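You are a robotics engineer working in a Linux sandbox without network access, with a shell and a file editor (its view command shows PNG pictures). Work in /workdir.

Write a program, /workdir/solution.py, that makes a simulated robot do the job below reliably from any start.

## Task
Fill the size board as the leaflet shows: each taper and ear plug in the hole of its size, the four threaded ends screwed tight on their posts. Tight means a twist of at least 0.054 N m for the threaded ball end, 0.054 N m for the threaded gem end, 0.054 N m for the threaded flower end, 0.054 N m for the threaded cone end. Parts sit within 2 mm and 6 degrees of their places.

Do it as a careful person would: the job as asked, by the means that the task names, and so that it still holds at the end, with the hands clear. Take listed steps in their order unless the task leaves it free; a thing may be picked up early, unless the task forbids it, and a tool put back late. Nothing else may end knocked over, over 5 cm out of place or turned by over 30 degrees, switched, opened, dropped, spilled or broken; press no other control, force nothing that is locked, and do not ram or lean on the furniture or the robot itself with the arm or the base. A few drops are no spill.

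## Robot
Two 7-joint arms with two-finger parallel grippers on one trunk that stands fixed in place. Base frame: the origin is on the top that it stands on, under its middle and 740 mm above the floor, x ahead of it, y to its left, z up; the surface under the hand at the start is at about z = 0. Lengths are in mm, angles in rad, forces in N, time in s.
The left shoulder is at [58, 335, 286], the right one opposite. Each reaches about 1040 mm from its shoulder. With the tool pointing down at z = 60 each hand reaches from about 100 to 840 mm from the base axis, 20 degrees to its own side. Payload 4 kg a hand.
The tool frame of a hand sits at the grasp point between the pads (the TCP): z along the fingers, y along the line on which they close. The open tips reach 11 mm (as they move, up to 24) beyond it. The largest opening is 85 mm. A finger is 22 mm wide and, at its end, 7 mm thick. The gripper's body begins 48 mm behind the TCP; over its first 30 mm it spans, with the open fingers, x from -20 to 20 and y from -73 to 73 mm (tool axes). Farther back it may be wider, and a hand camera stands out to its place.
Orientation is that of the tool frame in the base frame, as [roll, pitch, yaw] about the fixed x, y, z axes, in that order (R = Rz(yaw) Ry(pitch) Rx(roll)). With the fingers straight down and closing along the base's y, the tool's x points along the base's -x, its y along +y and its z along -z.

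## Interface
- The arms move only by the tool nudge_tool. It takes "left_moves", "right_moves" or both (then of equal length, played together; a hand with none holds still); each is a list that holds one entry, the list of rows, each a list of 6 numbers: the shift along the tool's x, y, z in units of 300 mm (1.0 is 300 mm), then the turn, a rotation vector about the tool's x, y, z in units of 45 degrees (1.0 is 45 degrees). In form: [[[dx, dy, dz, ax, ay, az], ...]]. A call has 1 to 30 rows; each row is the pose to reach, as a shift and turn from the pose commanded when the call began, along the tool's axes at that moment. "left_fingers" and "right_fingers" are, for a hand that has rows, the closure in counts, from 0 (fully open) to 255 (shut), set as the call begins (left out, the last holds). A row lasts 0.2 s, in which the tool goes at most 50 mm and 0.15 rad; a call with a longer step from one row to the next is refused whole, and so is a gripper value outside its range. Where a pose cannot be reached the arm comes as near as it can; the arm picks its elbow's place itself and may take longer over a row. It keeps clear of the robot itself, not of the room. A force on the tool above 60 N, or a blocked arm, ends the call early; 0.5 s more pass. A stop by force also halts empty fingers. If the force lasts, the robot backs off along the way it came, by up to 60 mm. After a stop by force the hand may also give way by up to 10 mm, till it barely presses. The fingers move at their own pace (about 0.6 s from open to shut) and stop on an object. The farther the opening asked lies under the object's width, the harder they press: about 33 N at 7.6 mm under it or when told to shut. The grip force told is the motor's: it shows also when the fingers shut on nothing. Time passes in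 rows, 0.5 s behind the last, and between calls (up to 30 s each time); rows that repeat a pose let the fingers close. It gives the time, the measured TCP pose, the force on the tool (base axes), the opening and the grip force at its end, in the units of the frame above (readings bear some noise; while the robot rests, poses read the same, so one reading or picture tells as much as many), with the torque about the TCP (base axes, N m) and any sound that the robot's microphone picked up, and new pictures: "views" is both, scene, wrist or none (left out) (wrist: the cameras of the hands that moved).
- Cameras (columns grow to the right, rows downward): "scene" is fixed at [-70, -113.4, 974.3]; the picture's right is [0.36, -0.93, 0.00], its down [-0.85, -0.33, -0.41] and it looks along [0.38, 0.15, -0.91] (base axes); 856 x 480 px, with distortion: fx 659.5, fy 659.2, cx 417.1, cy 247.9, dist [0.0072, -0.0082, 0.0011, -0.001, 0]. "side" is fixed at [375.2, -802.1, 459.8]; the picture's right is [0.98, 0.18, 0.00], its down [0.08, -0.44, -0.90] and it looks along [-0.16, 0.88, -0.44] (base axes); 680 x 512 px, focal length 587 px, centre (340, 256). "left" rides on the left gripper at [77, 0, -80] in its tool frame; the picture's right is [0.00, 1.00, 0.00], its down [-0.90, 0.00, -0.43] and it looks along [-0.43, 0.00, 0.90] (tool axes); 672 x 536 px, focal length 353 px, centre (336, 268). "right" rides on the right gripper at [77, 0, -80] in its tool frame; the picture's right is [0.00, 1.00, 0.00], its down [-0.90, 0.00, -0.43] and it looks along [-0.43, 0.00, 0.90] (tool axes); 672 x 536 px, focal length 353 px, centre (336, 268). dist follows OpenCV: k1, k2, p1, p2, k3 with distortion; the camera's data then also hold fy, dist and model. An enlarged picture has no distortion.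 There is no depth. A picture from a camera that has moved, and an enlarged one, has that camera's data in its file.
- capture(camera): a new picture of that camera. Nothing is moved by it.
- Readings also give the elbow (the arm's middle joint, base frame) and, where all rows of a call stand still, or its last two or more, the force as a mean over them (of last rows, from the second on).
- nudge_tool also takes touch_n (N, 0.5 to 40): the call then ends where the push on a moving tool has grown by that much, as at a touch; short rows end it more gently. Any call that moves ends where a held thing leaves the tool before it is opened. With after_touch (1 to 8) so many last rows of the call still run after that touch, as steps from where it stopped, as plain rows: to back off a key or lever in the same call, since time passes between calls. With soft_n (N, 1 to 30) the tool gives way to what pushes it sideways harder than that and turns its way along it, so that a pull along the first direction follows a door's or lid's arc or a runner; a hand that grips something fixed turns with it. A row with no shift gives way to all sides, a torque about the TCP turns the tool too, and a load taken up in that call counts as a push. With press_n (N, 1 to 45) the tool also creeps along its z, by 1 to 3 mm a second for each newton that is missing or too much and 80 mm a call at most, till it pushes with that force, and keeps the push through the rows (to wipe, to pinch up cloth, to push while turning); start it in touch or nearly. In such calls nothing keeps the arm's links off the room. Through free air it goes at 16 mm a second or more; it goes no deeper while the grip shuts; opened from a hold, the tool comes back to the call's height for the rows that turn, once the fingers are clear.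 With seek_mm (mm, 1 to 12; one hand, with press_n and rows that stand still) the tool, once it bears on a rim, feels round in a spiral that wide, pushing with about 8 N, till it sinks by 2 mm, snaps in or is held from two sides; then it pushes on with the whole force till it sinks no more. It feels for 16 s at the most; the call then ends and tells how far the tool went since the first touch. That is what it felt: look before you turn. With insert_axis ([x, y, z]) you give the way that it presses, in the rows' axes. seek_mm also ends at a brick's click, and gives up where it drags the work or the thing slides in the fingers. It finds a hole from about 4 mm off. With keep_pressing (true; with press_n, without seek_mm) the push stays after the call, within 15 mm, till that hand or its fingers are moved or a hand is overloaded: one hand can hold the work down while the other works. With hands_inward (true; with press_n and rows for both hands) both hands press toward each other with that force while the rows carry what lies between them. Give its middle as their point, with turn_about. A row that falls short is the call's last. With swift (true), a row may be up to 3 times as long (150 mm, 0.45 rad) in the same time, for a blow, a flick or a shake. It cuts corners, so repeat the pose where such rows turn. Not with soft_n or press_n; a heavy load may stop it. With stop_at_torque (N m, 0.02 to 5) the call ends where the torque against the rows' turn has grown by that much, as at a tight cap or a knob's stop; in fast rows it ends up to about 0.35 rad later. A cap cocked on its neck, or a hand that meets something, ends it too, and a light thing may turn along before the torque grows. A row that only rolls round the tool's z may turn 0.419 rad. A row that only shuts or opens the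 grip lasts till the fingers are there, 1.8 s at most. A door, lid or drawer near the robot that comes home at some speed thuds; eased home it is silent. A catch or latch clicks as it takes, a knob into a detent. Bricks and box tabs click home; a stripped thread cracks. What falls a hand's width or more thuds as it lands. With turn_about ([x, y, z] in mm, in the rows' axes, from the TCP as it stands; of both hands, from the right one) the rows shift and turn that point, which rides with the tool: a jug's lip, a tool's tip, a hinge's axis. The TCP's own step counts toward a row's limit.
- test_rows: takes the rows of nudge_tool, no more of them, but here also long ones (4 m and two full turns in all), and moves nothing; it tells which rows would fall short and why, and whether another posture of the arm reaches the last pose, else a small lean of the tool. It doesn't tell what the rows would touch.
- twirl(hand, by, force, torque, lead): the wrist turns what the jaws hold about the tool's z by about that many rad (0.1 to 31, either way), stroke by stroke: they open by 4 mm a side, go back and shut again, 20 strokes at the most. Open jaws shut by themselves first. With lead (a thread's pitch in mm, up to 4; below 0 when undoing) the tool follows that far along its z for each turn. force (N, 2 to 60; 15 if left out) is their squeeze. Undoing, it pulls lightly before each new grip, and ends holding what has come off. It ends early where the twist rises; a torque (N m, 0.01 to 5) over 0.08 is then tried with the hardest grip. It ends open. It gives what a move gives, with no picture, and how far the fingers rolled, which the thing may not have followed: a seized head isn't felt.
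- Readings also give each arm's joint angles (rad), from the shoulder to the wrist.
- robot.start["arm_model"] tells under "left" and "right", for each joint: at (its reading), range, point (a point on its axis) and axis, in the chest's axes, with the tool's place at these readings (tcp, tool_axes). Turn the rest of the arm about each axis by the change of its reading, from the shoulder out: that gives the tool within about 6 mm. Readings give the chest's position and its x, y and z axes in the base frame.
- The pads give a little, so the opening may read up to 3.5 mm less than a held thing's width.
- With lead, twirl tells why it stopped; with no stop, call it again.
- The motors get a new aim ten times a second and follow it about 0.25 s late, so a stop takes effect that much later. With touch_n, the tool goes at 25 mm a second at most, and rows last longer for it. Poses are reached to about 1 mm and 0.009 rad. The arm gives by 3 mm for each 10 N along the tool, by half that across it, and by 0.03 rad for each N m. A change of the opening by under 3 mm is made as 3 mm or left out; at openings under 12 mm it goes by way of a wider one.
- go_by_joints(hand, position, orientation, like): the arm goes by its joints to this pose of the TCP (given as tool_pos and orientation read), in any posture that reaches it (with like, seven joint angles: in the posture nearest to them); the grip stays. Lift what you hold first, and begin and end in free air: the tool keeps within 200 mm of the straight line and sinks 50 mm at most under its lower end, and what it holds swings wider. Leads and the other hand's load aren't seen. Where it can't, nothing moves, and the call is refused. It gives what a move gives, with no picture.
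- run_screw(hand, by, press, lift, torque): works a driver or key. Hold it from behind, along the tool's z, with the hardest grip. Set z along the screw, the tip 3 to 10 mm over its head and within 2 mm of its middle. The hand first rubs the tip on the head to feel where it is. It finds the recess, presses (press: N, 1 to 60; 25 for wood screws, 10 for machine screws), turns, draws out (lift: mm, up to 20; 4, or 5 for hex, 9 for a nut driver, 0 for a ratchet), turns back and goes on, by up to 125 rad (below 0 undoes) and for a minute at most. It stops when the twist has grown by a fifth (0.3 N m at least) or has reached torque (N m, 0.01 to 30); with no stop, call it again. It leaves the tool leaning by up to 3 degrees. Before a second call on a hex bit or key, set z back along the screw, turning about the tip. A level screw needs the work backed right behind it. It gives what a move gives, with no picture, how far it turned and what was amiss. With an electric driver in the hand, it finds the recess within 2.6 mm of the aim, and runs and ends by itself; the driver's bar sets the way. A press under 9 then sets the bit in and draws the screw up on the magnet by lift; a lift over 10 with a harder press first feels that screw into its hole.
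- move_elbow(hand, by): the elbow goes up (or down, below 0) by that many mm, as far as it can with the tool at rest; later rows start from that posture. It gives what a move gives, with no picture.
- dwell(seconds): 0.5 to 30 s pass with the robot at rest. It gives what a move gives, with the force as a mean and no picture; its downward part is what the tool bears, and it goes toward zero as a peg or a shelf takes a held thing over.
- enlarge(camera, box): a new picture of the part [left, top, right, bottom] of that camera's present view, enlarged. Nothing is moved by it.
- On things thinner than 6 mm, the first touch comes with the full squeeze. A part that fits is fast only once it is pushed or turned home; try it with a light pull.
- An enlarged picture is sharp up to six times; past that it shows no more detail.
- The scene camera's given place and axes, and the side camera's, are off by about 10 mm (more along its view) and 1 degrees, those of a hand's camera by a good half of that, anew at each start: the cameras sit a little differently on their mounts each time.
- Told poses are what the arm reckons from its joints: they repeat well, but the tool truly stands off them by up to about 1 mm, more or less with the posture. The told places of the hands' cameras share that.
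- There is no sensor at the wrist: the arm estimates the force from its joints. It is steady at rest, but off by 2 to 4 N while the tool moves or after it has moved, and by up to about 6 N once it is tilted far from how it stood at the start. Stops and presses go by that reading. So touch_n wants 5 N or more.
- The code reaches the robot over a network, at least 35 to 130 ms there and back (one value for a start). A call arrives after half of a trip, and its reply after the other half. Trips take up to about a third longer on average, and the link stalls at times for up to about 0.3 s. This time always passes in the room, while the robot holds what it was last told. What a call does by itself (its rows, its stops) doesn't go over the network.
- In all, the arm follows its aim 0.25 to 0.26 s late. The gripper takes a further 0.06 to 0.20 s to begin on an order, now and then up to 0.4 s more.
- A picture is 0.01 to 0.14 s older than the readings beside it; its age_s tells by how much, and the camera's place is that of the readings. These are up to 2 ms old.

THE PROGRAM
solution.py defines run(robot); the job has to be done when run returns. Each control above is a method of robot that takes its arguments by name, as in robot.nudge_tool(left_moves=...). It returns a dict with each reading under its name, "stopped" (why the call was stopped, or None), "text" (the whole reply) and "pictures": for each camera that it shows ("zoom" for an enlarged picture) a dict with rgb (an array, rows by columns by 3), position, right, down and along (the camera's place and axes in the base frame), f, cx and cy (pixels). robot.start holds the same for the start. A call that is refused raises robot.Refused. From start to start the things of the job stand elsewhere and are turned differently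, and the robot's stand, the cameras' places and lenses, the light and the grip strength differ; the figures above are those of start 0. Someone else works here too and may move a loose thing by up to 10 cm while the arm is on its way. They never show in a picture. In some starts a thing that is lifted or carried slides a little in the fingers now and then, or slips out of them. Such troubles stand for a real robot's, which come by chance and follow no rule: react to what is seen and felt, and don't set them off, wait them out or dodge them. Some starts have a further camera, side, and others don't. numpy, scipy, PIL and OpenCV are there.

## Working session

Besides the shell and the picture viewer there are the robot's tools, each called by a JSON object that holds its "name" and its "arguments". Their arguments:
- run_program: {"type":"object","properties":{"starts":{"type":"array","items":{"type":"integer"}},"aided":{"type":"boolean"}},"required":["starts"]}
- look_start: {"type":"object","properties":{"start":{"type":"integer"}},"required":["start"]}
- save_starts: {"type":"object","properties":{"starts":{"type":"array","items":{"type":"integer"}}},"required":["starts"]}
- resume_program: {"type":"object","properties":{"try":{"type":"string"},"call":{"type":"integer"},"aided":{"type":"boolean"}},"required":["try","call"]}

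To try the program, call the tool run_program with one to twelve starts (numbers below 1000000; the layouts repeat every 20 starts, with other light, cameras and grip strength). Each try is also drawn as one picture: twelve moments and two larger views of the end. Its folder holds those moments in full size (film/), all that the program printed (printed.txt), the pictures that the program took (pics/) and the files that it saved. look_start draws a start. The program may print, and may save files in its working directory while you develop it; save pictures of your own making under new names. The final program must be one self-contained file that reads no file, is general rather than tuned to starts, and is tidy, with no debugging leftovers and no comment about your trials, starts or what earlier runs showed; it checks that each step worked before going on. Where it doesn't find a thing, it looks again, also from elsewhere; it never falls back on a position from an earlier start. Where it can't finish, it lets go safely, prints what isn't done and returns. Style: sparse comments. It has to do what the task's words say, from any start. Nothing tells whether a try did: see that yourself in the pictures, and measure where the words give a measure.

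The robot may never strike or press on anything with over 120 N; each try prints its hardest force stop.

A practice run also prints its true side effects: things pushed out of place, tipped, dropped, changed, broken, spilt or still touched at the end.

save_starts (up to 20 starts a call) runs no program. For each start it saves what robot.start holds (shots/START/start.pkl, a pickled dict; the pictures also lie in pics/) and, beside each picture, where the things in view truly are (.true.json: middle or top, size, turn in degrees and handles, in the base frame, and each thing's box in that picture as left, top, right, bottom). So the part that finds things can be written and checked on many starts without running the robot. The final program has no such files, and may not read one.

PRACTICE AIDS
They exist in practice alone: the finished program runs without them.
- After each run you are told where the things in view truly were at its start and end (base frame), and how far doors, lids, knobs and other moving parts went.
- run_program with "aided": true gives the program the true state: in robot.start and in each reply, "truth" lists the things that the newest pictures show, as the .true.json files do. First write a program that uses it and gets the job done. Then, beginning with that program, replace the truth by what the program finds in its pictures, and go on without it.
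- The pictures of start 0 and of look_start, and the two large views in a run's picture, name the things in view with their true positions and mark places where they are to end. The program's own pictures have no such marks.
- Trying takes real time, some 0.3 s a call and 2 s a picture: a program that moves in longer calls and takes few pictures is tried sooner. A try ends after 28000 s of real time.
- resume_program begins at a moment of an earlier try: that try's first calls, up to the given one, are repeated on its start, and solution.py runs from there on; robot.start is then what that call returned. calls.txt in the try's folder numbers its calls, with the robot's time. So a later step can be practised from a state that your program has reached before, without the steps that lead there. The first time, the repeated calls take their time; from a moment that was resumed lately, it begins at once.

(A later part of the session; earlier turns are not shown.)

```bash
cd /workdir; cat src/10_base.py src/20_arm.py
```

```text
"""Fills the size board: the tapers, then the ear plugs, then the threaded ends. Units: mm, rad, N."""
import contextlib
import copy
import functools
import itertools
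from collections import namedtuple

import cv2
import numpy as np
from scipy.ndimage import map_coordinates, maximum
from scipy.optimize import least_squares, linear_sum_assignment
from scipy.sparse.csgraph import dijkstra
from scipy.spatial.transform import Rotation

HANDS = ("left", "right")
EX, EY, EZ = np.eye(3)
DOWN = np.diag([-1.0, 1.0, -1.0])
DEG = np.pi / 180


class Setback(Exception):
    """A step didn't work; it may be tried again."""


# ---------------------------------------------------------------- geometry

def norm(v):
    return np.linalg.norm(v, axis=-1)


def unit(v):
    return v / np.maximum(norm(v), 1e-9)[..., None]


def turn(axis, angle):
    k = np.cross(np.eye(3), axis)
    angle = np.asarray(angle, float)[..., None, None]
    return np.eye(3) + np.sin(angle) * k + (1 - np.cos(angle)) * (k @ k)


def from_rotvec(v):
    return Rotation.from_rotvec(v).as_matrix()


def to_rotvec(frame):
    return Rotation.from_matrix(frame).as_rotvec()


def angle_between(a, b):
    return float(np.arccos(np.clip(a @ b, -1, 1)))


def frame_along(axis):
    x = unit(np.cross(EX if abs(axis[0]) < 0.9 else EY, axis))
    return np.stack([x, np.cross(axis, x), axis], -1)


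def circle(count):
    a = np.arange(count) * 2 * np.pi / count
    return np.stack([np.cos(a), np.sin(a), 0 * a], -1)


class Pose(namedtuple("Pose", "p R")):
    """A position and a frame, or arrays of them."""

    def __matmul__(self, other):
        return Pose(self.p + np.einsum("...ij,...j->...i", self.R, other.p), self.R @ other.R)

    def inverse(self):
        return Pose(-np.einsum("...ji,...j->...i", self.R, self.p), np.swapaxes(self.R, -1, -2))

    def apply(self, points):
        origin = self.p if self.p.ndim == 1 else self.p[..., None, :]
        return np.asarray(points, float) @ np.swapaxes(self.R, -1, -2) + origin

    def shifted(self, by):
        return Pose(self.p + by, self.R)

    def pick(self, index):
        return Pose(self.p[index], self.R[index])

    @property
    def axis(self):
        return self.R[..., 2]


def flat_pose(x, y, yaw, z=0.0):
    return Pose(np.array([x, y, z], float), turn(EZ, yaw))


ORIGIN = flat_pose(0, 0, 0)
Solid = namedtuple("Solid", "pose half round")


def box(pose, low, high):
    low, high = np.array(low, float), np.array(high, float)
    return Solid(Pose(pose.apply((low + high) / 2), pose.R), np.abs(high - low) / 2, False)


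def cylinder(a, b, radius):
    a, b = np.array(a, float), np.array(b, float)
    return Solid(Pose((a + b) / 2, frame_along(unit(b - a))), np.array([radius, radius, norm(b - a) / 2]), True)


def clearance(solids, points, radii=0.0, enough=60.0):
    """Gap between each sphere and the nearest solid, up to enough."""
    flat = points.reshape(-1, 3).astype(np.float32)
    gap = np.full(len(flat), np.inf, np.float32)
    reach = enough + np.max(radii)
    low, high = flat.min(0) - reach, flat.max(0) + reach
    for pose, half, is_round in solids:
        extent = np.abs(pose.R) @ half
        if np.any(pose.p + extent < low) or np.any(pose.p - extent > high):
            continue
        x, y, z = np.abs(pose.R.T.astype(np.float32) @ (flat - pose.p.astype(np.float32)).T)
        sides = [np.sqrt(x * x + y * y) - half[0]] if is_round else [x - half[0], y - half[1]]
        sides = np.array(sides + [z - half[2]], np.float32)
        gap = np.minimum(gap, np.sqrt((np.maximum(sides, 0) ** 2).sum(0)) + np.minimum(sides.max(0), 0))
    return np.minimum(gap.reshape(points.shape[:-1]) - radii, enough)
# ---------------------------------------------------------------- the robot's body

MAST = [cylinder([0, 0, 0], [0, 0, 42], 51), cylinder([0, 0, 40], [0, 0, 90], 42),
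        box(ORIGIN, [-112, -27, 86], [68, 27, 106]), cylinder([-3, 0, 105], [-220, 0, 1000], 19)]
BEHIND_MAST = box(Pose(np.array([-3.0, 0, 105]), turn(EY, -0.24)), [-900, -1, -300], [0, 1, 900])  # no arm reaches round it
PAD_HALF_WIDTH, WIDEST = 11.0, 85.1
TALLEST = 97.0  # nothing loose on the table stands higher
SWIVELS = np.array([0, 0.25, -0.25, 0.5, -0.5, 0.8, -0.8, 1.1, -1.1])
JOINT_WEIGHTS = np.array([1.0, 1.5, 1.0, 1.5, 0.6, 0.9, 0.35])


def tip_reach(width):
    """How far the fingertips stand out beyond the TCP at this opening."""
    return np.sqrt(57.15 ** 2 - (width / 2 - 4.8) ** 2) - 32.75


@functools.lru_cache(64)
def hand_spheres(width):
    """Rows of x, y, z, radius in the tool frame. The radii include a margin."""
    y, tip = width / 2, tip_reach(width)
    half = [(x, y + t, tip, 0.6) for x in (0, 11) for t in (0, 7)]
    half += [(x, y + 3.5, tip - d, 4.3) for x in (2.5, 7.5) for d in (4, 11, 19, 28)]
    half += [(3, y + 9, tip - d, 6) for d in (12, 22)]
    half += [(5, y + 8, tip - 40, 12), (11, (y + 20) / 2, (tip - 120) / 2, 12)]
    half += [(5, (y + 26) * (1 - t) + 60 * t, (tip - 50) * (1 - t) - 70 * t, 14) for t in (0, 0.33, 0.66, 1)]
    half += [(0, 14, -68, 22), (0, 27, -88, 22), (19, 19, -119, 19)]
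    spheres = {(sx * a, sy * b, c, r) for a, b, c, r in half for sx in (1, -1) for sy in (1, -1)}
    spheres |= {(-47, b, c, 16) for b in (-8, 8) for c in (-95, -112)}
    spheres |= {(80, 0, -103, 27), (50, 0, -122, 14)}
    spheres |= {(a, b, -158, 20) for a in (42, 68) for b in (-30, 0, 30)}
    spheres |= {(0, 0, -c, 47) for c in (145, 180, 215, 250, 280)}
    return np.array(sorted(spheres))


def euler_zyz(frame, sign):
    return (np.arctan2(sign * frame[..., 1, 2], sign * frame[..., 0, 2]),
            np.arccos(np.clip(frame[..., 2, 2], -1, 1)) * sign,
            np.arctan2(sign * frame[..., 2, 1], -sign * frame[..., 2, 0]))


class Chain:
    """Kinematics of one arm, from the model that the robot tells."""

    def __init__(self, start, hand):
        model = start["arm_model"][hand]
        chest = Pose(np.array(start["chest position"]), np.array(start["chest axes"]).T)
        self.limits = np.array(model["range"])
        self.points = chest.apply(model["point"])
        self.axes = unit(np.array(model["axis"]) @ chest.R.T)
        self.tool = chest @ Pose(np.array(model["tcp"]), np.array(model["tool_axes"]).T)
        self.tool, self.points, self.axes = self.forward(-np.array(model["at"]))
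        self.signs = np.sign(self.axes[np.arange(7), [2, 1, 2, 1, 2, 1, 2]])
        heights = self.points[:, 2]
        self.upper, self.fore = heights[3] - heights[1], heights[5] - heights[3]
        self.wrist = self.tool.p[2] - heights[5]
        self.shoulder = np.r_[self.points[0, :2], heights[1]]
        self.column = cylinder(self.shoulder * [1, 1, 0], self.shoulder + 45 * EZ, 48)

    def forward(self, q):
        frame, shift = np.eye(3), np.zeros(q.shape[:-1] + (3,))
        points, axes = [], []
        for i in range(7):
            points.append(frame @ self.points[i] + shift)
            axes.append(frame @ self.axes[i] + 0 * shift)
            frame = frame @ turn(self.axes[i], q[..., i])
            shift = points[-1] - frame @ self.points[i]
        return Pose(shift, frame) @ self.tool, np.stack(points, -2), np.stack(axes, -2)

    def _ideal_inverse(self, p, frame, swivel, flips):
        to_wrist = p - self.wrist * frame[..., 2] - self.shoulder
        u = unit(to_wrist)
        cosine = (norm(to_wrist) ** 2 - self.upper ** 2 - self.fore ** 2) / (2 * self.upper * self.fore)
        bend = np.arccos(np.clip(cosine, -1, 1))
        lift = np.arctan2(self.fore * np.sin(bend), self.upper + self.fore * np.cos(bend))[..., None]
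        level = unit(np.cross(EZ, u))
        v = np.cos(swivel)[..., None] * np.cross(u, level) + np.sin(swivel)[..., None] * level
        z, y = np.cos(lift) * u + np.sin(lift) * v, np.cross(v, u)
        upper = np.stack([np.cross(y, z), y, z], -1)
        wrist = np.swapaxes(upper @ turn(EY, bend), -1, -2) @ frame @ self.tool.R.T
        angles = np.broadcast_arrays(*euler_zyz(upper, flips[0]), bend, *euler_zyz(wrist, flips[1]))
        return np.stack(angles, -1) * self.signs

    def inverse(self, pose, swivel, flips):
        """Joint angles for an elbow swivel and flips of shoulder and wrist, and their margin to the limits."""
        aim = pose.p
        for _ in range(3):
            q = self._ideal_inverse(aim, pose.R, swivel, flips)
            miss = pose.p - self.forward(q)[0].p
            aim = aim + miss
        return q, np.where(norm(miss) < 2, self.margin(q), -1.0)

    def margin(self, q):
        return np.minimum(q - self.limits[:, 0], self.limits[:, 1] - q).min(-1)

    def follow(self, q, pose):
        """The joint angles that the arm comes to when it moves on from q to a pose nearby."""
        for _ in range(5):
            tool, points, axes = self.forward(q)
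            twist = to_rotvec((pose.R @ np.swapaxes(tool.R, -1, -2)).reshape(-1, 3, 3)).reshape(tool.p.shape)
            error = np.concatenate([pose.p - tool.p, 300 * twist], -1)
            jacobian = np.concatenate([np.cross(axes, tool.p[..., None, :] - points), 300 * axes], -1)
            damped = np.swapaxes(jacobian, -1, -2) @ jacobian + 50 * np.eye(6)
            q = q + (jacobian @ np.linalg.solve(damped, error[..., None]))[..., 0]
        return q, np.where(norm(error) < 2, self.margin(q), -1.0)

    def link_spheres(self, q):
        """Spheres along the upper arm and forearm."""
        points = self.forward(q)[1]
        t = np.linspace(0, 1, 7)[1:, None]
        upper = points[..., 1:2, :] * (1 - t[1:]) + points[..., 3:4, :] * t[1:]
        fore = points[..., 3:4, :] * (1 - t) + points[..., 5:6, :] * t
        return np.concatenate([upper, fore], -2), np.array([68.0] * 4 + [75] + [62] * 6)

    def link_solids(self, q):
        tool, points, _ = self.forward(q)
        ends = [points[1], points[3], points[5], tool.apply([0, 0, -100])]
        solids = [cylinder(a - 45 * unit(b - a), b + 45 * unit(b - a), 55) for a, b in zip(ends, ends[1:])]
        return solids + [box(tool, [-60, -75, -170], [100, 75, 25]), self.column]


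class Arm:
    """One arm with its gripper and camera: plans and makes its moves."""

    def __init__(self, rig, hand):
        self.rig, self.hand = rig, hand
        self.chain = Chain(rig.reading, hand)
        self.aim = self.pose
        self.load = np.zeros((0, 4))
        self.camera = Camera(rig.reading["pictures"][hand], self.pose)
        self.home = None

    def read(self, name):
        return np.array(self.rig.reading[f"{self.hand}_{name}"], float)

    @property
    def pose(self):
        return Pose(self.read("tool_pos"), Rotation.from_euler("xyz", self.read("orientation")).as_matrix())

    @property
    def q(self):
        return self.read("joint angles")

    @property
    def width(self):
        return float(self.read("gripper_width"))

    @property
    def other(self):
        return self.rig.arms[HANDS[1 - HANDS.index(self.hand)]]

    def eyes(self, poses):
        return poses.p + poses.R @ self.camera.mount.p

    def own_solids(self, other_q=None):
        return MAST + self.other.chain.link_solids(self.other.q if other_q is None else other_q)

    def hand_gap(self, poses, solids, spheres, enough=60.0):
        return clearance(solids + [self.chain.column], poses.apply(spheres[:, :3]), spheres[:, 3], enough).min(-1)

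    def link_gap(self, q, solids):
        points, radii = self.chain.link_spheres(q)
        fore = clearance([self.chain.column], points[..., -4:, :], radii[-4:]).min(-1)
        return np.minimum(clearance(solids + [BEHIND_MAST], points, radii).min(-1), fore)

    def postures(self, poses, solids, near, then=None):
        """The best posture for each pose, with its cost (inf if none); then lists poses to go on to."""
        count = len(poses.p)
        swivel, *flips = (a.ravel() for a in np.meshgrid(SWIVELS, [1, -1], [1, -1]))
        q, margin = self.chain.inverse(poses.pick(np.s_[:, None]), swivel, flips)
        rows, columns = np.nonzero(margin > 0.04)
        best, cost = np.zeros((count, 7)), np.full(count, np.inf)
        if not len(rows):
            return best, cost
        q, margin = q[rows, columns], margin[rows, columns]
        gap = self.link_gap(q, solids)
        for pose in then or []:
            later, later_margin = self.chain.follow(q, pose.pick(rows))
            margin, gap = np.minimum(margin, later_margin), np.minimum(gap, self.link_gap(later, solids))
        price = (0.25 * np.abs(q - near) @ JOINT_WEIGHTS + 0.5 * swivel[columns] ** 2
                 + 4 * np.maximum(0.3 - margin, 0) + 0.03 * np.maximum(40 - gap, 0)
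                 + 2 * np.maximum(0.25 - np.abs(q[:, 5]), 0) + 0.3 * np.maximum(np.abs(q[:, [2, 4]]) - 1.5, 0).sum(1))
        price[(margin < 0.04) | (gap < 0)] = np.inf
        order = np.argsort(-price)
        best[rows[order]], cost[rows[order]] = q[order], price[order]
        return best, cost

    def _gap(self, q, solids, spheres):
        return np.minimum(self.hand_gap(self.chain.forward(q)[0], solids, spheres, 30), self.link_gap(q, solids) + 18)

    def _stops(self, start, goal):
        """Postures that a way round may lead through: off both ends, and over the line between them."""
        ends = self.chain.forward(np.array([start, goal]))[0]
        share, rise, ahead = (a.reshape(-1, 1) for a in np.meshgrid((0.25, 0.5, 0.75), (140, 190), (0, 100)))
        q = start + (goal - start) * share
        places = (ends.p[0] + (ends.p[1] - ends.p[0]) * share) * [1, 1, 0] + rise * EZ + ahead * EX
        for end, p, frame in zip((start, goal), *ends):
            shifts = [up * EZ for up in (30, 70, 130, 220)] + [[80, 0, 80], [160, 0, 100], -70 * frame[:, 2]]
            q, places = np.vstack([q, [end] * len(shifts)]), np.vstack([places, p + shifts])
        stops, margin = self.chain.follow(q, Pose(places, self.chain.forward(q)[0].R))
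        return np.vstack([stops[margin > 0.03]] + ([self.home.q] if self.home else []))

    def _scattered(self, start, goal, rng):
        stops = start + (goal - start) * rng.uniform(0, 1, (200, 1)) + rng.normal(0, rng.uniform(0.05, 0.5, (200, 1)), (200, 7))
        return stops[(self.chain.margin(stops) > 0.05) & (self.chain.forward(stops)[0].p[:, 2] > 130)]

    def route(self, goal, solids, cruise, attempt):
        """Postures to go through, by straight lines in joint space; None if there is no way."""
        start = self.q
        spheres = np.vstack([hand_spheres(self.width), self.load])
        ends = np.array([start, goal])
        end_poses, end_gaps = self.chain.forward(ends)[0], self._gap(ends, solids, spheres)

        def lowest(poses):
            return (poses.apply(spheres[:, :3])[..., 2] - spheres[:, 3]).min(-1)

        def free(a, b):
            q = np.linspace(a, b, int(np.abs(b - a) @ JOINT_WEIGHTS / 0.035) + 3)
            poses = self.chain.forward(q)[0]
            away = poses.p[:, None] - end_poses.p
            climb = np.minimum((lowest(end_poses) - 4 + norm(away[..., :2])).min(1), cruise)
            needed = np.minimum((end_gaps - 2 + 0.1 * norm(away)).min(1), 12)
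            return np.all(lowest(poses) >= climb) and np.all(self._gap(q, solids, spheres) >= needed)

        if attempt == 0 and free(start, goal):
            return [goal]
        stops = self._stops(start, goal)
        if attempt:
            stops = np.vstack([stops, self._scattered(start, goal, np.random.default_rng(attempt))])
        nodes = np.vstack([ends, stops[self._gap(stops, solids, spheres) > 12][:70]])
        lengths = np.abs(nodes[:, None] - nodes) @ JOINT_WEIGHTS + 0.3
        if len(self.load):  # what is carried stays low
            lengths += np.maximum(self.chain.forward(nodes)[0].p[:, 2] - 170, 0) / 100
        lengths[0, 1] = lengths[1, 0] = 0
        checked = set()
        for _ in range(500):
            before = dijkstra(lengths, indices=1, return_predecessors=True)[1]
            if before[0] < 0:
                break
            path = [0]
            while path[-1] != 1:
                path.append(before[path[-1]])
            for a, b in zip(path, path[1:]):
                if (a, b) not in checked and not free(nodes[a], nodes[b]):
                    lengths[a, b] = lengths[b, a] = 0
                    break
                checked.add((a, b))
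            else:
                return list(nodes[path[1:]])
        return None

    def travel(self, goal, pose, solids):
        """Goes to the pose, in the posture goal; on the way it keeps above all loose things if it can."""
        solids = solids + self.own_solids()
        for attempt in range(4):
            stops = self.route(goal, solids, TALLEST if attempt < 2 else 0, attempt)
            try:
                for stop in stops or []:
                    pieces = int(np.abs(stop - self.q)[:6].max() / 1.0) + 1
                    for q in np.linspace(self.q, stop, pieces + 1)[1:]:
                        self._go(q, pose if np.allclose(q, goal) else self.chain.forward(q)[0])
                if stops:
                    return
            except self.rig.robot.Refused as error: #D
                print("REFUSED", str(error)[:200]) #D
            except self.rig.robot.Refused:
                continue
        raise Setback(f"the {self.hand} arm found no way")

    def _go(self, q, pose):
        orientation = Rotation.from_matrix(pose.R).as_euler("xyz")
        reply = self.rig.call("go_by_joints", hand=self.hand, position=pose.p.tolist(),
                              orientation=orientation.tolist(), like=q.tolist())
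        self.aim = self.pose if reply["stopped"] else pose
        if reply["stopped"]:
            raise Setback(reply["stopped"])

    def nudge(self, rows, **options):
        return self.rig.call("nudge_tool", **{f"{self.hand}_moves": [np.asarray(rows, float).tolist()]}, **options)

    def slide(self, pose, step=12.0, **options):
        """Moves in a straight line. Returns why it stopped short, or None."""
        shift = self.aim.inverse() @ pose
        twist = to_rotvec(shift.R)
        count = min(int(max(norm(shift.p) / step, norm(twist) / 0.1)) + 1, 29)
        shares = np.r_[np.arange(1, count + 1) / count, 1][:, None]
        stopped = self.nudge(shares * np.r_[shift.p / 300, twist / (45 * DEG)], **options)["stopped"]
        miss = norm(self.pose.p - pose.p)
        self.aim = self.pose if stopped or miss > 1.5 else pose
        return stopped or ("the arm fell short" if miss > 5 + norm(shift.p) / 8 else None)

    def press(self, force, rows=4, **options):
        reply = self.nudge(np.zeros((rows, 6)), press_n=force, **options)
        self.aim = self.pose
        return reply

    def fingers(self, width):
        counts = int(np.clip(round((WIDEST - width) * 3), 0, 255))
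        self.nudge(np.zeros((3, 6)), **{f"{self.hand}_fingers": counts})
        if norm(self.pose.p - self.aim.p) > 1.2:
            self.aim = self.pose

    def look(self, point=None, field=None):
        """A picture: the whole view, or so many mm of it round a point."""
        if self.rig.moving:
            self.rig.call("dwell", seconds=0.5)
        if point is None:
            return View(self, self.rig.robot.capture(camera=self.hand)["pictures"][self.hand])
        part = self.camera.box_around(self.pose.inverse().apply(point), field)
        return View(self, self.rig.robot.enlarge(camera=self.hand, box=part)["pictures"]["zoom"])


class Rig:
    """The robot with its latest readings."""

    def __init__(self, robot):
        self.robot, self.reading, self.moving = robot, robot.start, False
        self.arms = {hand: Arm(self, hand) for hand in HANDS}

    def call(self, name, **arguments):
        self.reading = getattr(self.robot, name)(**arguments)
        self.moving = name != "dwell"
        r = self.reading #D
        h = arguments.get("hand") or ("left" if "left_moves" in arguments else "right" if "right_moves" in arguments else getattr(self, "h", "left")); self.h = h #D
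        rest = [l for l in r["text"].split("\n") if not l.startswith(("left_", "right_", "chest", "clock", "left joint", "right joint", "hardest", "stops so"))] #D
        opts = {k: v for k, v in arguments.items() if not isinstance(v, list) and k != "hand"} #D
        with open("log.txt", "a") as f: print(round(r["clock"], 1), name, h, opts, r[h + "_tool_pos"], r[h + "_orientation"], "F", r[h + "_contact_force"], "w", r[h + "_gripper_width"], " | ".join(rest)[:300], file=f) #D
        return self.reading
```

```bash
cd /workdir; cat src/30_parts.py src/40_view.py src/50_board.py
```

```text
# ---------------------------------------------------------------- the board and its parts

BOARD_HALF_WIDTH = 112.0
BOARD_STEPS = [(-75, 75, 14), (-30, 75, 20), (26, 75, 28)]  # from x, to x, top; x runs from the posts to the tapers
HOLE_FLOOR, POST_TOP, STUD_TOP, POST_RADIUS = 14.0, 26.0, 32.0, 6.0
RACK = (47, 70, 16)  # half sides, top
SUNK = {16: 4, 20: HOLE_FLOOR, 28: HOLE_FLOOR}  # the levels that have holes, with the holes' floors
PAD = (80, 80, 9)
LEAFLET = (210, 193, 265)  # half width, depth, height
LEAFLET_FACE = Pose(np.zeros(3), turn(EY, 28 * DEG))


Colour = namedtuple("Colour", "hue spread saturation")  # degrees; the saturation from which it counts
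BLACK = Colour(None, None, None)


class Part:
    """A round part. Its frame lies in the middle of its foot, z along its axis.

    pieces: convex profiles from the foot up, as (height, radius); painted: which of them have the part's colour.
    waist: the heights between which the pads can bear on it. rests: the tilts at which it can rest, in degrees.
    seat: where its foot belongs, in the board's frame; rim: the height at which it meets its hole or stud.
    tips: how far above the foot the fingertips hold it upright. ragged: how far its head departs from a circle.
    """

    def __init__(self, name, family, colour, pieces, waist, rests, seat, rim, tips, painted=(0, 1), ragged=0.0):
        self.name, self.family, self.colour, self.painted = name, family, colour, painted
        self.pieces, self.ragged = [np.array(piece, float) for piece in pieces], ragged
        self.waist, self.rests, self.tips = waist, np.array(rests) * DEG, tips
        self.seat, self.rim = np.array(seat, float), rim
        self.profile = np.vstack(self.pieces)
        self.height, self.radius = self.profile.max(0)
        self.clouds = [(circle(48) * piece[:, 1, None, None] + EZ * piece[:, :1, None]).reshape(-1, 3)
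                       for piece in self.pieces]
        self.cloud, self.middle = np.vstack(self.clouds), self.height / 2 * EZ
        self.pose, self.floor, self.done = None, 0.0, False
        self.tries, self.failures = 0, []

    @property
    def centre(self):
        return self.pose.apply(self.middle)

    @property
    def tilt(self):
        return angle_between(self.pose.axis, EZ)

    @property
    def lies(self):
        return 25 * DEG < self.tilt < 170 * DEG

    @property
    def sunk(self):
        """How deep it stands in a hole."""
        return max(self.floor - self.pose.p[2], 0)

    def resembles(self, other):
        a, b = self.colour, other.colour
        return BLACK not in (a, b) and abs((a.hue - b.hue + 180) % 360 - 180) < a.spread + b.spread + 2

    def sag(self, tilt):
        """How far the lowest point lies under the middle of the foot at this tilt."""
        tilt = np.asarray(tilt)[..., None]
        return (self.profile[:, 1] * np.abs(np.sin(tilt)) - self.profile[:, 0] * np.cos(tilt)).max(-1)

    def resting(self, place, tilt, heading):
        """The pose with the middle over place, lying on the level of place."""
        frame = turn(EZ, heading) @ turn(EY, tilt)
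        return Pose(place - (frame @ self.middle) * [1, 1, 0] + self.sag(tilt) * EZ, frame)

    def solids(self, pose):
        return [cylinder(*pose.apply(np.outer(piece[[0, -1], 0], EZ)), piece[:, 1].max()) for piece in self.pieces]

    def spheres(self):
        heights = np.linspace(self.radius / 2, self.height - self.radius / 2, int(self.height / 8) + 2)
        return np.c_[np.outer(heights, EZ), np.full(len(heights), self.radius + 1)]


def make_taper(size, height, colour, y):
    r = size / 2 - 0.1
    pieces = [[(0, r - 1), (1, r), (height / 2, r)],
              [(height / 2, r), (height - 1.5, 0.165 * size), (height, 0.08 * size)]]
    return Part(f"{size} mm taper", "taper", colour, pieces, (8, height / 2), [0, 90], (51, y, HOLE_FLOOR), 28, 21)


def make_plug(size, colour, y):
    r = size / 2 - 0.1
    pieces = [[(0, r - 1), (1, r), (14.8, r)],
              [(14.8, r), (17.3, r + 1.1), (17.9, r + 1.1), (19.2, 0.75 * r), (20, 0.3 * r)]]
    return Part(f"{size} mm ear plug", "plug", colour, pieces, (17.3, 17.9), [0, 86, 180], (4, y, HOLE_FLOOR), 20, 10)


def make_end(name, colour, head, waist, rests, y, **looks):
    pieces = [[(0, 6.6), (0.5, 7.05), (head[0][0][0], 7.05)], *head]
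    return Part(f"threaded {name} end", "end", colour, pieces, waist, rests, (-55, y, POST_TOP), STUD_TOP, 2, **looks)


def leaflet_parts():
    """The parts in the leaflet's order, with the colours that it gives them."""
    sizes, rows = (12, 14, 16, 18, 20), (84, 42, 0, -42, -84)
    tapers = [Colour(42, 9, 0.66), Colour(346, 22, 0.52), Colour(277, 24, 0.5), Colour(215, 15, 0.55), Colour(164, 17, 0.55)]
    plugs = [Colour(5, 13, 0.55), Colour(23, 9, 0.66), Colour(140, 20, 0.38), Colour(42, 9, 0.6), Colour(225, 17, 0.42)]
    ball = [[(14.5 + 7.5 * np.sin(a), 7.5 * np.cos(a)) for a in np.linspace(-47, 85, 9) * DEG]]
    gem = [[(8.7, 7.7), (11.8, 7.7), (16, 4.8)]]
    flower = [[(8, 8.6), (12, 8.6)], [(12, 3.0), (13, 2.7), (13.9, 1.6), (14.3, 0.3)]]
    cone = [[(9, 6.7), (21.7, 1.2)]]
    return ([make_taper(*a) for a in zip(sizes, (65, 68.3, 71.5, 74.8, 78), tapers, rows)]
            + [make_plug(*a) for a in zip(sizes, plugs, rows)]
            + [make_end("ball", Colour(39, 9, 0.52), ball, (14, 15), [0, 88], 75),
               make_end("gem", Colour(269, 20, 0.28), gem, (8.7, 11.8), [0, 86, 125, 180], 25, painted=[1], ragged=0.3),
               make_end("flower", Colour(340, 20, 0.25), flower, (8.5, 11.5), [0, 74, 162], -25, painted=[1], ragged=1.6),
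               make_end("cone", BLACK, cone, (0.5, 9), [0, 89, 114], -75)])
# ---------------------------------------------------------------- pictures

class Camera:
    """A hand camera: where it sits on the tool, and how it shows wood and white."""

    def __init__(self, picture, tool):
        axes = np.stack([picture["right"], picture["down"], picture["along"]], 1)
        self.told = tool.inverse() @ Pose(np.array(picture["position"]), Rotation.from_matrix(axes).as_matrix())
        self.mount = self.told
        self.f, self.centre = picture["f"], np.array([picture["cx"], picture["cy"]])
        self.wood = self.white = None

    def box_around(self, point, field):
        """The part of the picture that spans so many mm at a point of the tool frame."""
        x, y, z = self.mount.inverse().apply(point)
        half = np.clip(field / 2 * self.f / z, self.centre[1] / 6, self.centre[1]) * self.centre / self.centre[1]
        middle = np.clip(self.centre + self.f * np.array([x, y]) / z, half, 2 * self.centre - half)
        return np.r_[middle - half, middle + half].tolist()


def solid_points(solid):
    steps = np.linspace(-1, 1, 9)
    rim = circle(16) if solid.round else np.array([(x, y, 0) for x in steps for y in steps])
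    return solid.pose.apply((rim + steps[:, None, None] * EZ).reshape(-1, 3) * solid.half)


def finger_solids(tool, width):
    y, tip = width / 2, tip_reach(width)
    solids = [box(tool, [-21, -75, -100], [21, 75, -46])]
    for side in (1, -1):
        solids += [box(tool, [-12, side * (y - 1), tip + 1], [12, side * (y + 9), tip - 38]),
                   box(tool, [-12, side * y, tip - 6], [12, side * (y + 15), tip - 38]),
                   box(tool, [-18, side * (y - 3), tip - 34], [18, side * (y + 38), -50])]
    return solids


def sample(image, pixels):
    """Interpolates an image with channels at pixels of any shape."""
    where = [pixels[..., 1], pixels[..., 0]]
    return np.stack([map_coordinates(image[..., c], where, order=1, mode="nearest") for c in range(image.shape[2])], -1)


class View:
    """A picture of a hand camera, with the state of the robot when it was taken."""

    def __init__(self, arm, picture):
        self.camera, self.tool = arm.camera, arm.pose
        self.rgb = np.ascontiguousarray(picture["rgb"][..., :3], np.uint8)
        self.f, self.centre = picture["f"], np.array([picture["cx"], picture["cy"]]) - 0.5
        self.size = np.array(self.rgb.shape[1::-1])
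        self.level = float(np.percentile(self.rgb.max(-1), 70)) / 255
        self.shown = ~self.covered(arm.own_solids() + [arm.chain.column] + finger_solids(self.tool, arm.width))

    @property
    def eye(self):
        mount = self.camera.mount
        return Pose(self.tool.p + self.tool.R @ mount.p, self.tool.R @ mount.R)

    def project(self, points, eye=None):
        eye = eye or self.eye
        local = (points - eye.p) @ eye.R
        return self.centre + self.f * local[..., :2] / np.maximum(local[..., 2:], 1.0)

    def scale(self, point):
        """Pixels for each mm at a point."""
        return self.f / max(self.eye.inverse().apply(point)[2], 1.0)

    def ray(self, pixel):
        return self.eye.R @ np.r_[(pixel - self.centre) / self.f, 1]

    def on_level(self, pixel, z):
        ray = self.ray(pixel)
        return self.eye.p + ray * (z - self.eye.p[2]) / min(ray[2], -1e-3)

    def within(self, pixels, mask=None):
        inside = np.all((pixels >= 1) & (pixels <= self.size - 2), -1)
        if mask is None:
            return inside
        x, y = np.moveaxis(np.clip(np.rint(pixels), 0, self.size - 1).astype(int), -1, 0)
        return inside & mask[y, x]

    def covered(self, solids):
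        mask, to_eye = np.zeros(self.rgb.shape[:2], np.uint8), self.eye.inverse()
        for solid in solids:
            points = solid_points(solid)
            points = points[to_eye.apply(points)[:, 2] > 8]
            if len(points) > 2:
                cv2.fillConvexPoly(mask, cv2.convexHull(np.clip(self.project(points), -2e4, 2e4).astype(np.int32)), 1)
        return mask > 0

    def clear(self, solids):
        """Where neither the robot nor these solids hide the view."""
        return self.shown & ~self.covered(solids)

    def patch(self, point, field, scale):
        """The square of so many mm round a point, as a view with so many pixels for each mm."""
        view, zoom, side = copy.copy(self), scale / self.scale(point), int(field * scale)
        shift = side / 2 - zoom * self.project(point)
        source = self.rgb if zoom > 0.8 else cv2.GaussianBlur(self.rgb, (0, 0), 0.4 / zoom)
        warp = np.c_[zoom * np.eye(2), shift]
        view.rgb = cv2.warpAffine(source, warp, (side, side), flags=cv2.INTER_CUBIC, borderMode=cv2.BORDER_REPLICATE)
        view.f, view.centre, view.size = zoom * self.f, zoom * self.centre + shift, np.array([side, side])
        view.shown = cv2.warpAffine(self.shown.astype(np.uint8), warp, (side, side)) > 0
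        return view

    def likeness(self, colour):
        """How much each pixel looks like the colour, from 0 to 1."""
        balanced = (self.smooth(0.8) / (255 * self.camera.white)).astype(np.float32)
        hue, saturation, value = np.moveaxis(cv2.cvtColor(balanced, cv2.COLOR_RGB2HSV), -1, 0)
        if colour == BLACK:  # as against the board's dark blue
            blueness = (2 * balanced[..., 2] - balanced[..., 0]) / self.level
            return np.clip(np.minimum((0.42 - value / self.level) / 0.17, (0.17 - blueness) / 0.08), 0, 1)
        away = np.abs((hue - colour.hue + 180) % 360 - 180) / colour.spread
        bright = np.clip(value / self.level / 0.1 - 1, 0, 1)
        if 15 < colour.hue < 50:  # as against wood in shadow
            bright = np.clip(saturation * value / self.level / 0.16 - 1.5, 0, 1)
        return bright * np.clip(3 * (1.15 - away), 0, 1) * np.clip(0.5 + (saturation - colour.saturation) / 0.16, 0, 1)

    def smooth(self, sigma):
        return cv2.GaussianBlur(self.rgb.astype(np.float32), (0, 0), sigma)

    def tint(self):
        """Log red and log blue over green, and log green."""
        logs = np.log(self.smooth(1.2) + 4)
        return logs[..., [0, 2]] - logs[..., 1:2], logs[..., 1]

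    def learn_wood(self):
        tint, light = self.tint()
        warm = self.shown & (tint[..., 0] - tint[..., 1] > 0.28) & (light > 4.2)
        self.camera.wood = np.median(tint[warm], 0)

    def surfaces(self):
        """Channels that tell wood, dark and pale surfaces apart."""
        tint, light = self.tint()
        wood = norm((tint - self.camera.wood) / [0.1, 0.13]) < 1
        level = np.median(light[wood]) if wood.any() else np.median(light)
        dark = light < level - 0.75
        return np.stack([wood & ~dark, dark, ~wood & ~dark], -1).astype(np.float32)


def edge_offsets(image, pixels, normals, reach, rising=False):
    """How far along each normal the strongest edge lies, and its strength; rising asks for dark to bright."""
    span = np.max(reach, initial=1) + 1
    steps = np.linspace(-span, span, int(4 * span) + 1)
    profile = sample(image, pixels[:, None] + steps[:, None] * normals[:, None])
    change = profile[:, 4:] - profile[:, :-4]
    strength = change.mean(-1) if rising else norm(change)
    peak = (strength * (1 - 0.3 * (steps[2:-2] / np.reshape(reach, (-1, 1))) ** 2)).argmax(1)
    best = strength[np.arange(len(peak)), peak]
    near = np.abs(np.arange(strength.shape[1]) - peak[:, None]) <= 4
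    weights = np.maximum(strength - 0.6 * best[:, None], 0) * near + 1e-9
    return (weights * steps[2:-2]).sum(1) / weights.sum(1), best
# ---------------------------------------------------------------- measuring the board

def board_edges(eye, empty):
    """Points on the board's edges as seen from eye, each with the way from its dark to its bright side."""
    points, ways = [], []
    for part in empty:
        is_post = part.family == "end"
        radius, z = (POST_RADIUS, POST_TOP) if is_post else (part.pieces[0][-1, 1] + 0.3, part.rim)
        points.append(np.r_[part.seat[:2], z] + radius * circle(32))
        ways.append(-circle(32) if is_post else circle(32))
    (front, back, base), (step, _, tread), (riser, _, top) = BOARD_STEPS
    w = BOARD_HALF_WIDTH
    across = [(front, base * (eye[0] > front), -EX), (step, tread, EX), (riser, top, EX),
              (back, top if eye[0] < back else base, -EX)]
    lines = [([x, 4 - w, z], [x, w - 4, z], way, 40) for x, z, way in across]
    for s in (1, -1):
        heights = (base, tread, top) if s * eye[1] < w else (0, base, base)
        along = zip((front, step, riser), (step, riser, back), heights, (s * EY, -s * EY, -s * EY))
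        lines += [([a + 3, s * w, z], [b - 7, s * w, z], way, 20) for a, b, z, way in along]
    for a, b, way, count in lines:
        points.append(np.linspace(a, b, count))
        ways.append(np.tile(way, (count, 1)))
    return np.vstack(points), np.vstack(ways)


class BoardSight:
    """The board's edges in one view."""

    def __init__(self, view, empty, hiding):
        self.view, self.empty = view, empty
        self.grey = cv2.GaussianBlur((view.rgb.mean(-1, dtype=np.float32) / 255) ** 2, (0, 0), 0.7)[..., None]
        self.clear = view.clear(hiding)

    def _expected(self, board):
        points, ways = board_edges(board.inverse().apply(self.view.eye.p), self.empty)
        pixels = self.view.project(board.apply(points))
        along = self.view.project(board.apply(points + np.cross(EZ, ways))) - pixels
        normals = unit(along[:, ::-1] * [1, -1])
        normals *= np.sign(((self.view.project(board.apply(points + ways)) - pixels) * normals).sum(1))[:, None]
        return points, pixels, normals

    def best_shift(self, board, reach):
        """The shift in the picture, up to reach mm, that lays the edges best on what is seen."""
        _, pixels, normals = self._expected(board)
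        reach = int(reach * self.view.scale(board.p)) + 1
        blurred = cv2.GaussianBlur(self.grey, (0, 0), 1 + reach / 15)
        slope = np.stack([cv2.Sobel(blurred, cv2.CV_32F, *d) * self.clear for d in ((1, 0), (0, 1))], -1)
        slope = np.pad(slope / (norm(slope)[..., None] + 0.05), [(reach, reach), (reach, reach), (0, 0)])
        seen, span = self.view.within(pixels), 2 * reach + 1
        score = np.zeros((span, span))
        for (x, y), normal in zip(np.rint(pixels[seen]).astype(int), normals[seen]):
            score += slope[y:y + span, x:x + span] @ normal
        return np.array(np.unravel_index(score.argmax(), score.shape))[::-1] - reach

    def measure(self, board, reach, shift=0):
        points, pixels, normals = self._expected(board)
        seen = self.view.within(pixels + shift, self.clear)
        points, pixels, normals = points[seen], (pixels + shift)[seen], normals[seen]
        offsets, strength = edge_offsets(self.grey, pixels, normals, max(reach * self.view.scale(board.p), 2), True)
        found = strength > 0.03 * self.view.level ** 2
        self.count = len(points)
        self.points, self.normals = points[found], normals[found]
        self.pixels = pixels[found] + offsets[found, None] * self.normals

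    def white(self, board):
        spots = [(x, y, z) for x, z in ((4, 20), (51, 28)) for y in (-63, -21, 21, 63)]
        colours = sample(self.view.smooth(1.5), self.view.project(board.apply(spots)))
        return colours / colours[:, 1:2]

    def misses(self, board, mount):
        """How far each measured edge lies from the model's, in mm."""
        pixels = self.view.project(board.apply(self.points), self.view.tool @ mount)
        return ((pixels - self.pixels) * self.normals).sum(1) / self.view.scale(board.p)


def fit_board(sights, board, slack, cameras=()):
    """Refines the board's pose, and the mounts of these cameras. Also gives the share of edges that fit."""
    def unpack(x):
        mounts = {camera: camera.told @ Pose(v[:3], from_rotvec(v[3:] / 300))
                  for camera, v in zip(cameras, x[3:].reshape(-1, 6))}
        return board @ flat_pose(x[0], x[1], x[2] / 100), mounts

    def misses(x):
        pose, mounts = unpack(x)
        parts = [s.misses(pose, mounts.get(s.view.camera, s.view.camera.mount)) for s in sights]
        return np.concatenate(parts + [0.01 * x])

    x, pose = np.zeros(3 + 6 * len(cameras)), board
    for stage, reach in enumerate((3.5, 2.5, 1.5, 1.0) if slack > 5 else (1.5, 1.0)):
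        for sight in sights:
            sight.measure(pose, reach, sight.best_shift(pose, slack) if stage == 0 else 0)
        x = least_squares(misses, x, loss="cauchy", f_scale=reach / 3).x
        pose, mounts = unpack(x)
        for camera, mount in mounts.items():
            camera.mount = mount
    good = np.sum(np.abs(misses(x)[:-len(x)]) < 0.7)
    return pose, good / max(sum(sight.count for sight in sights), 80)
```

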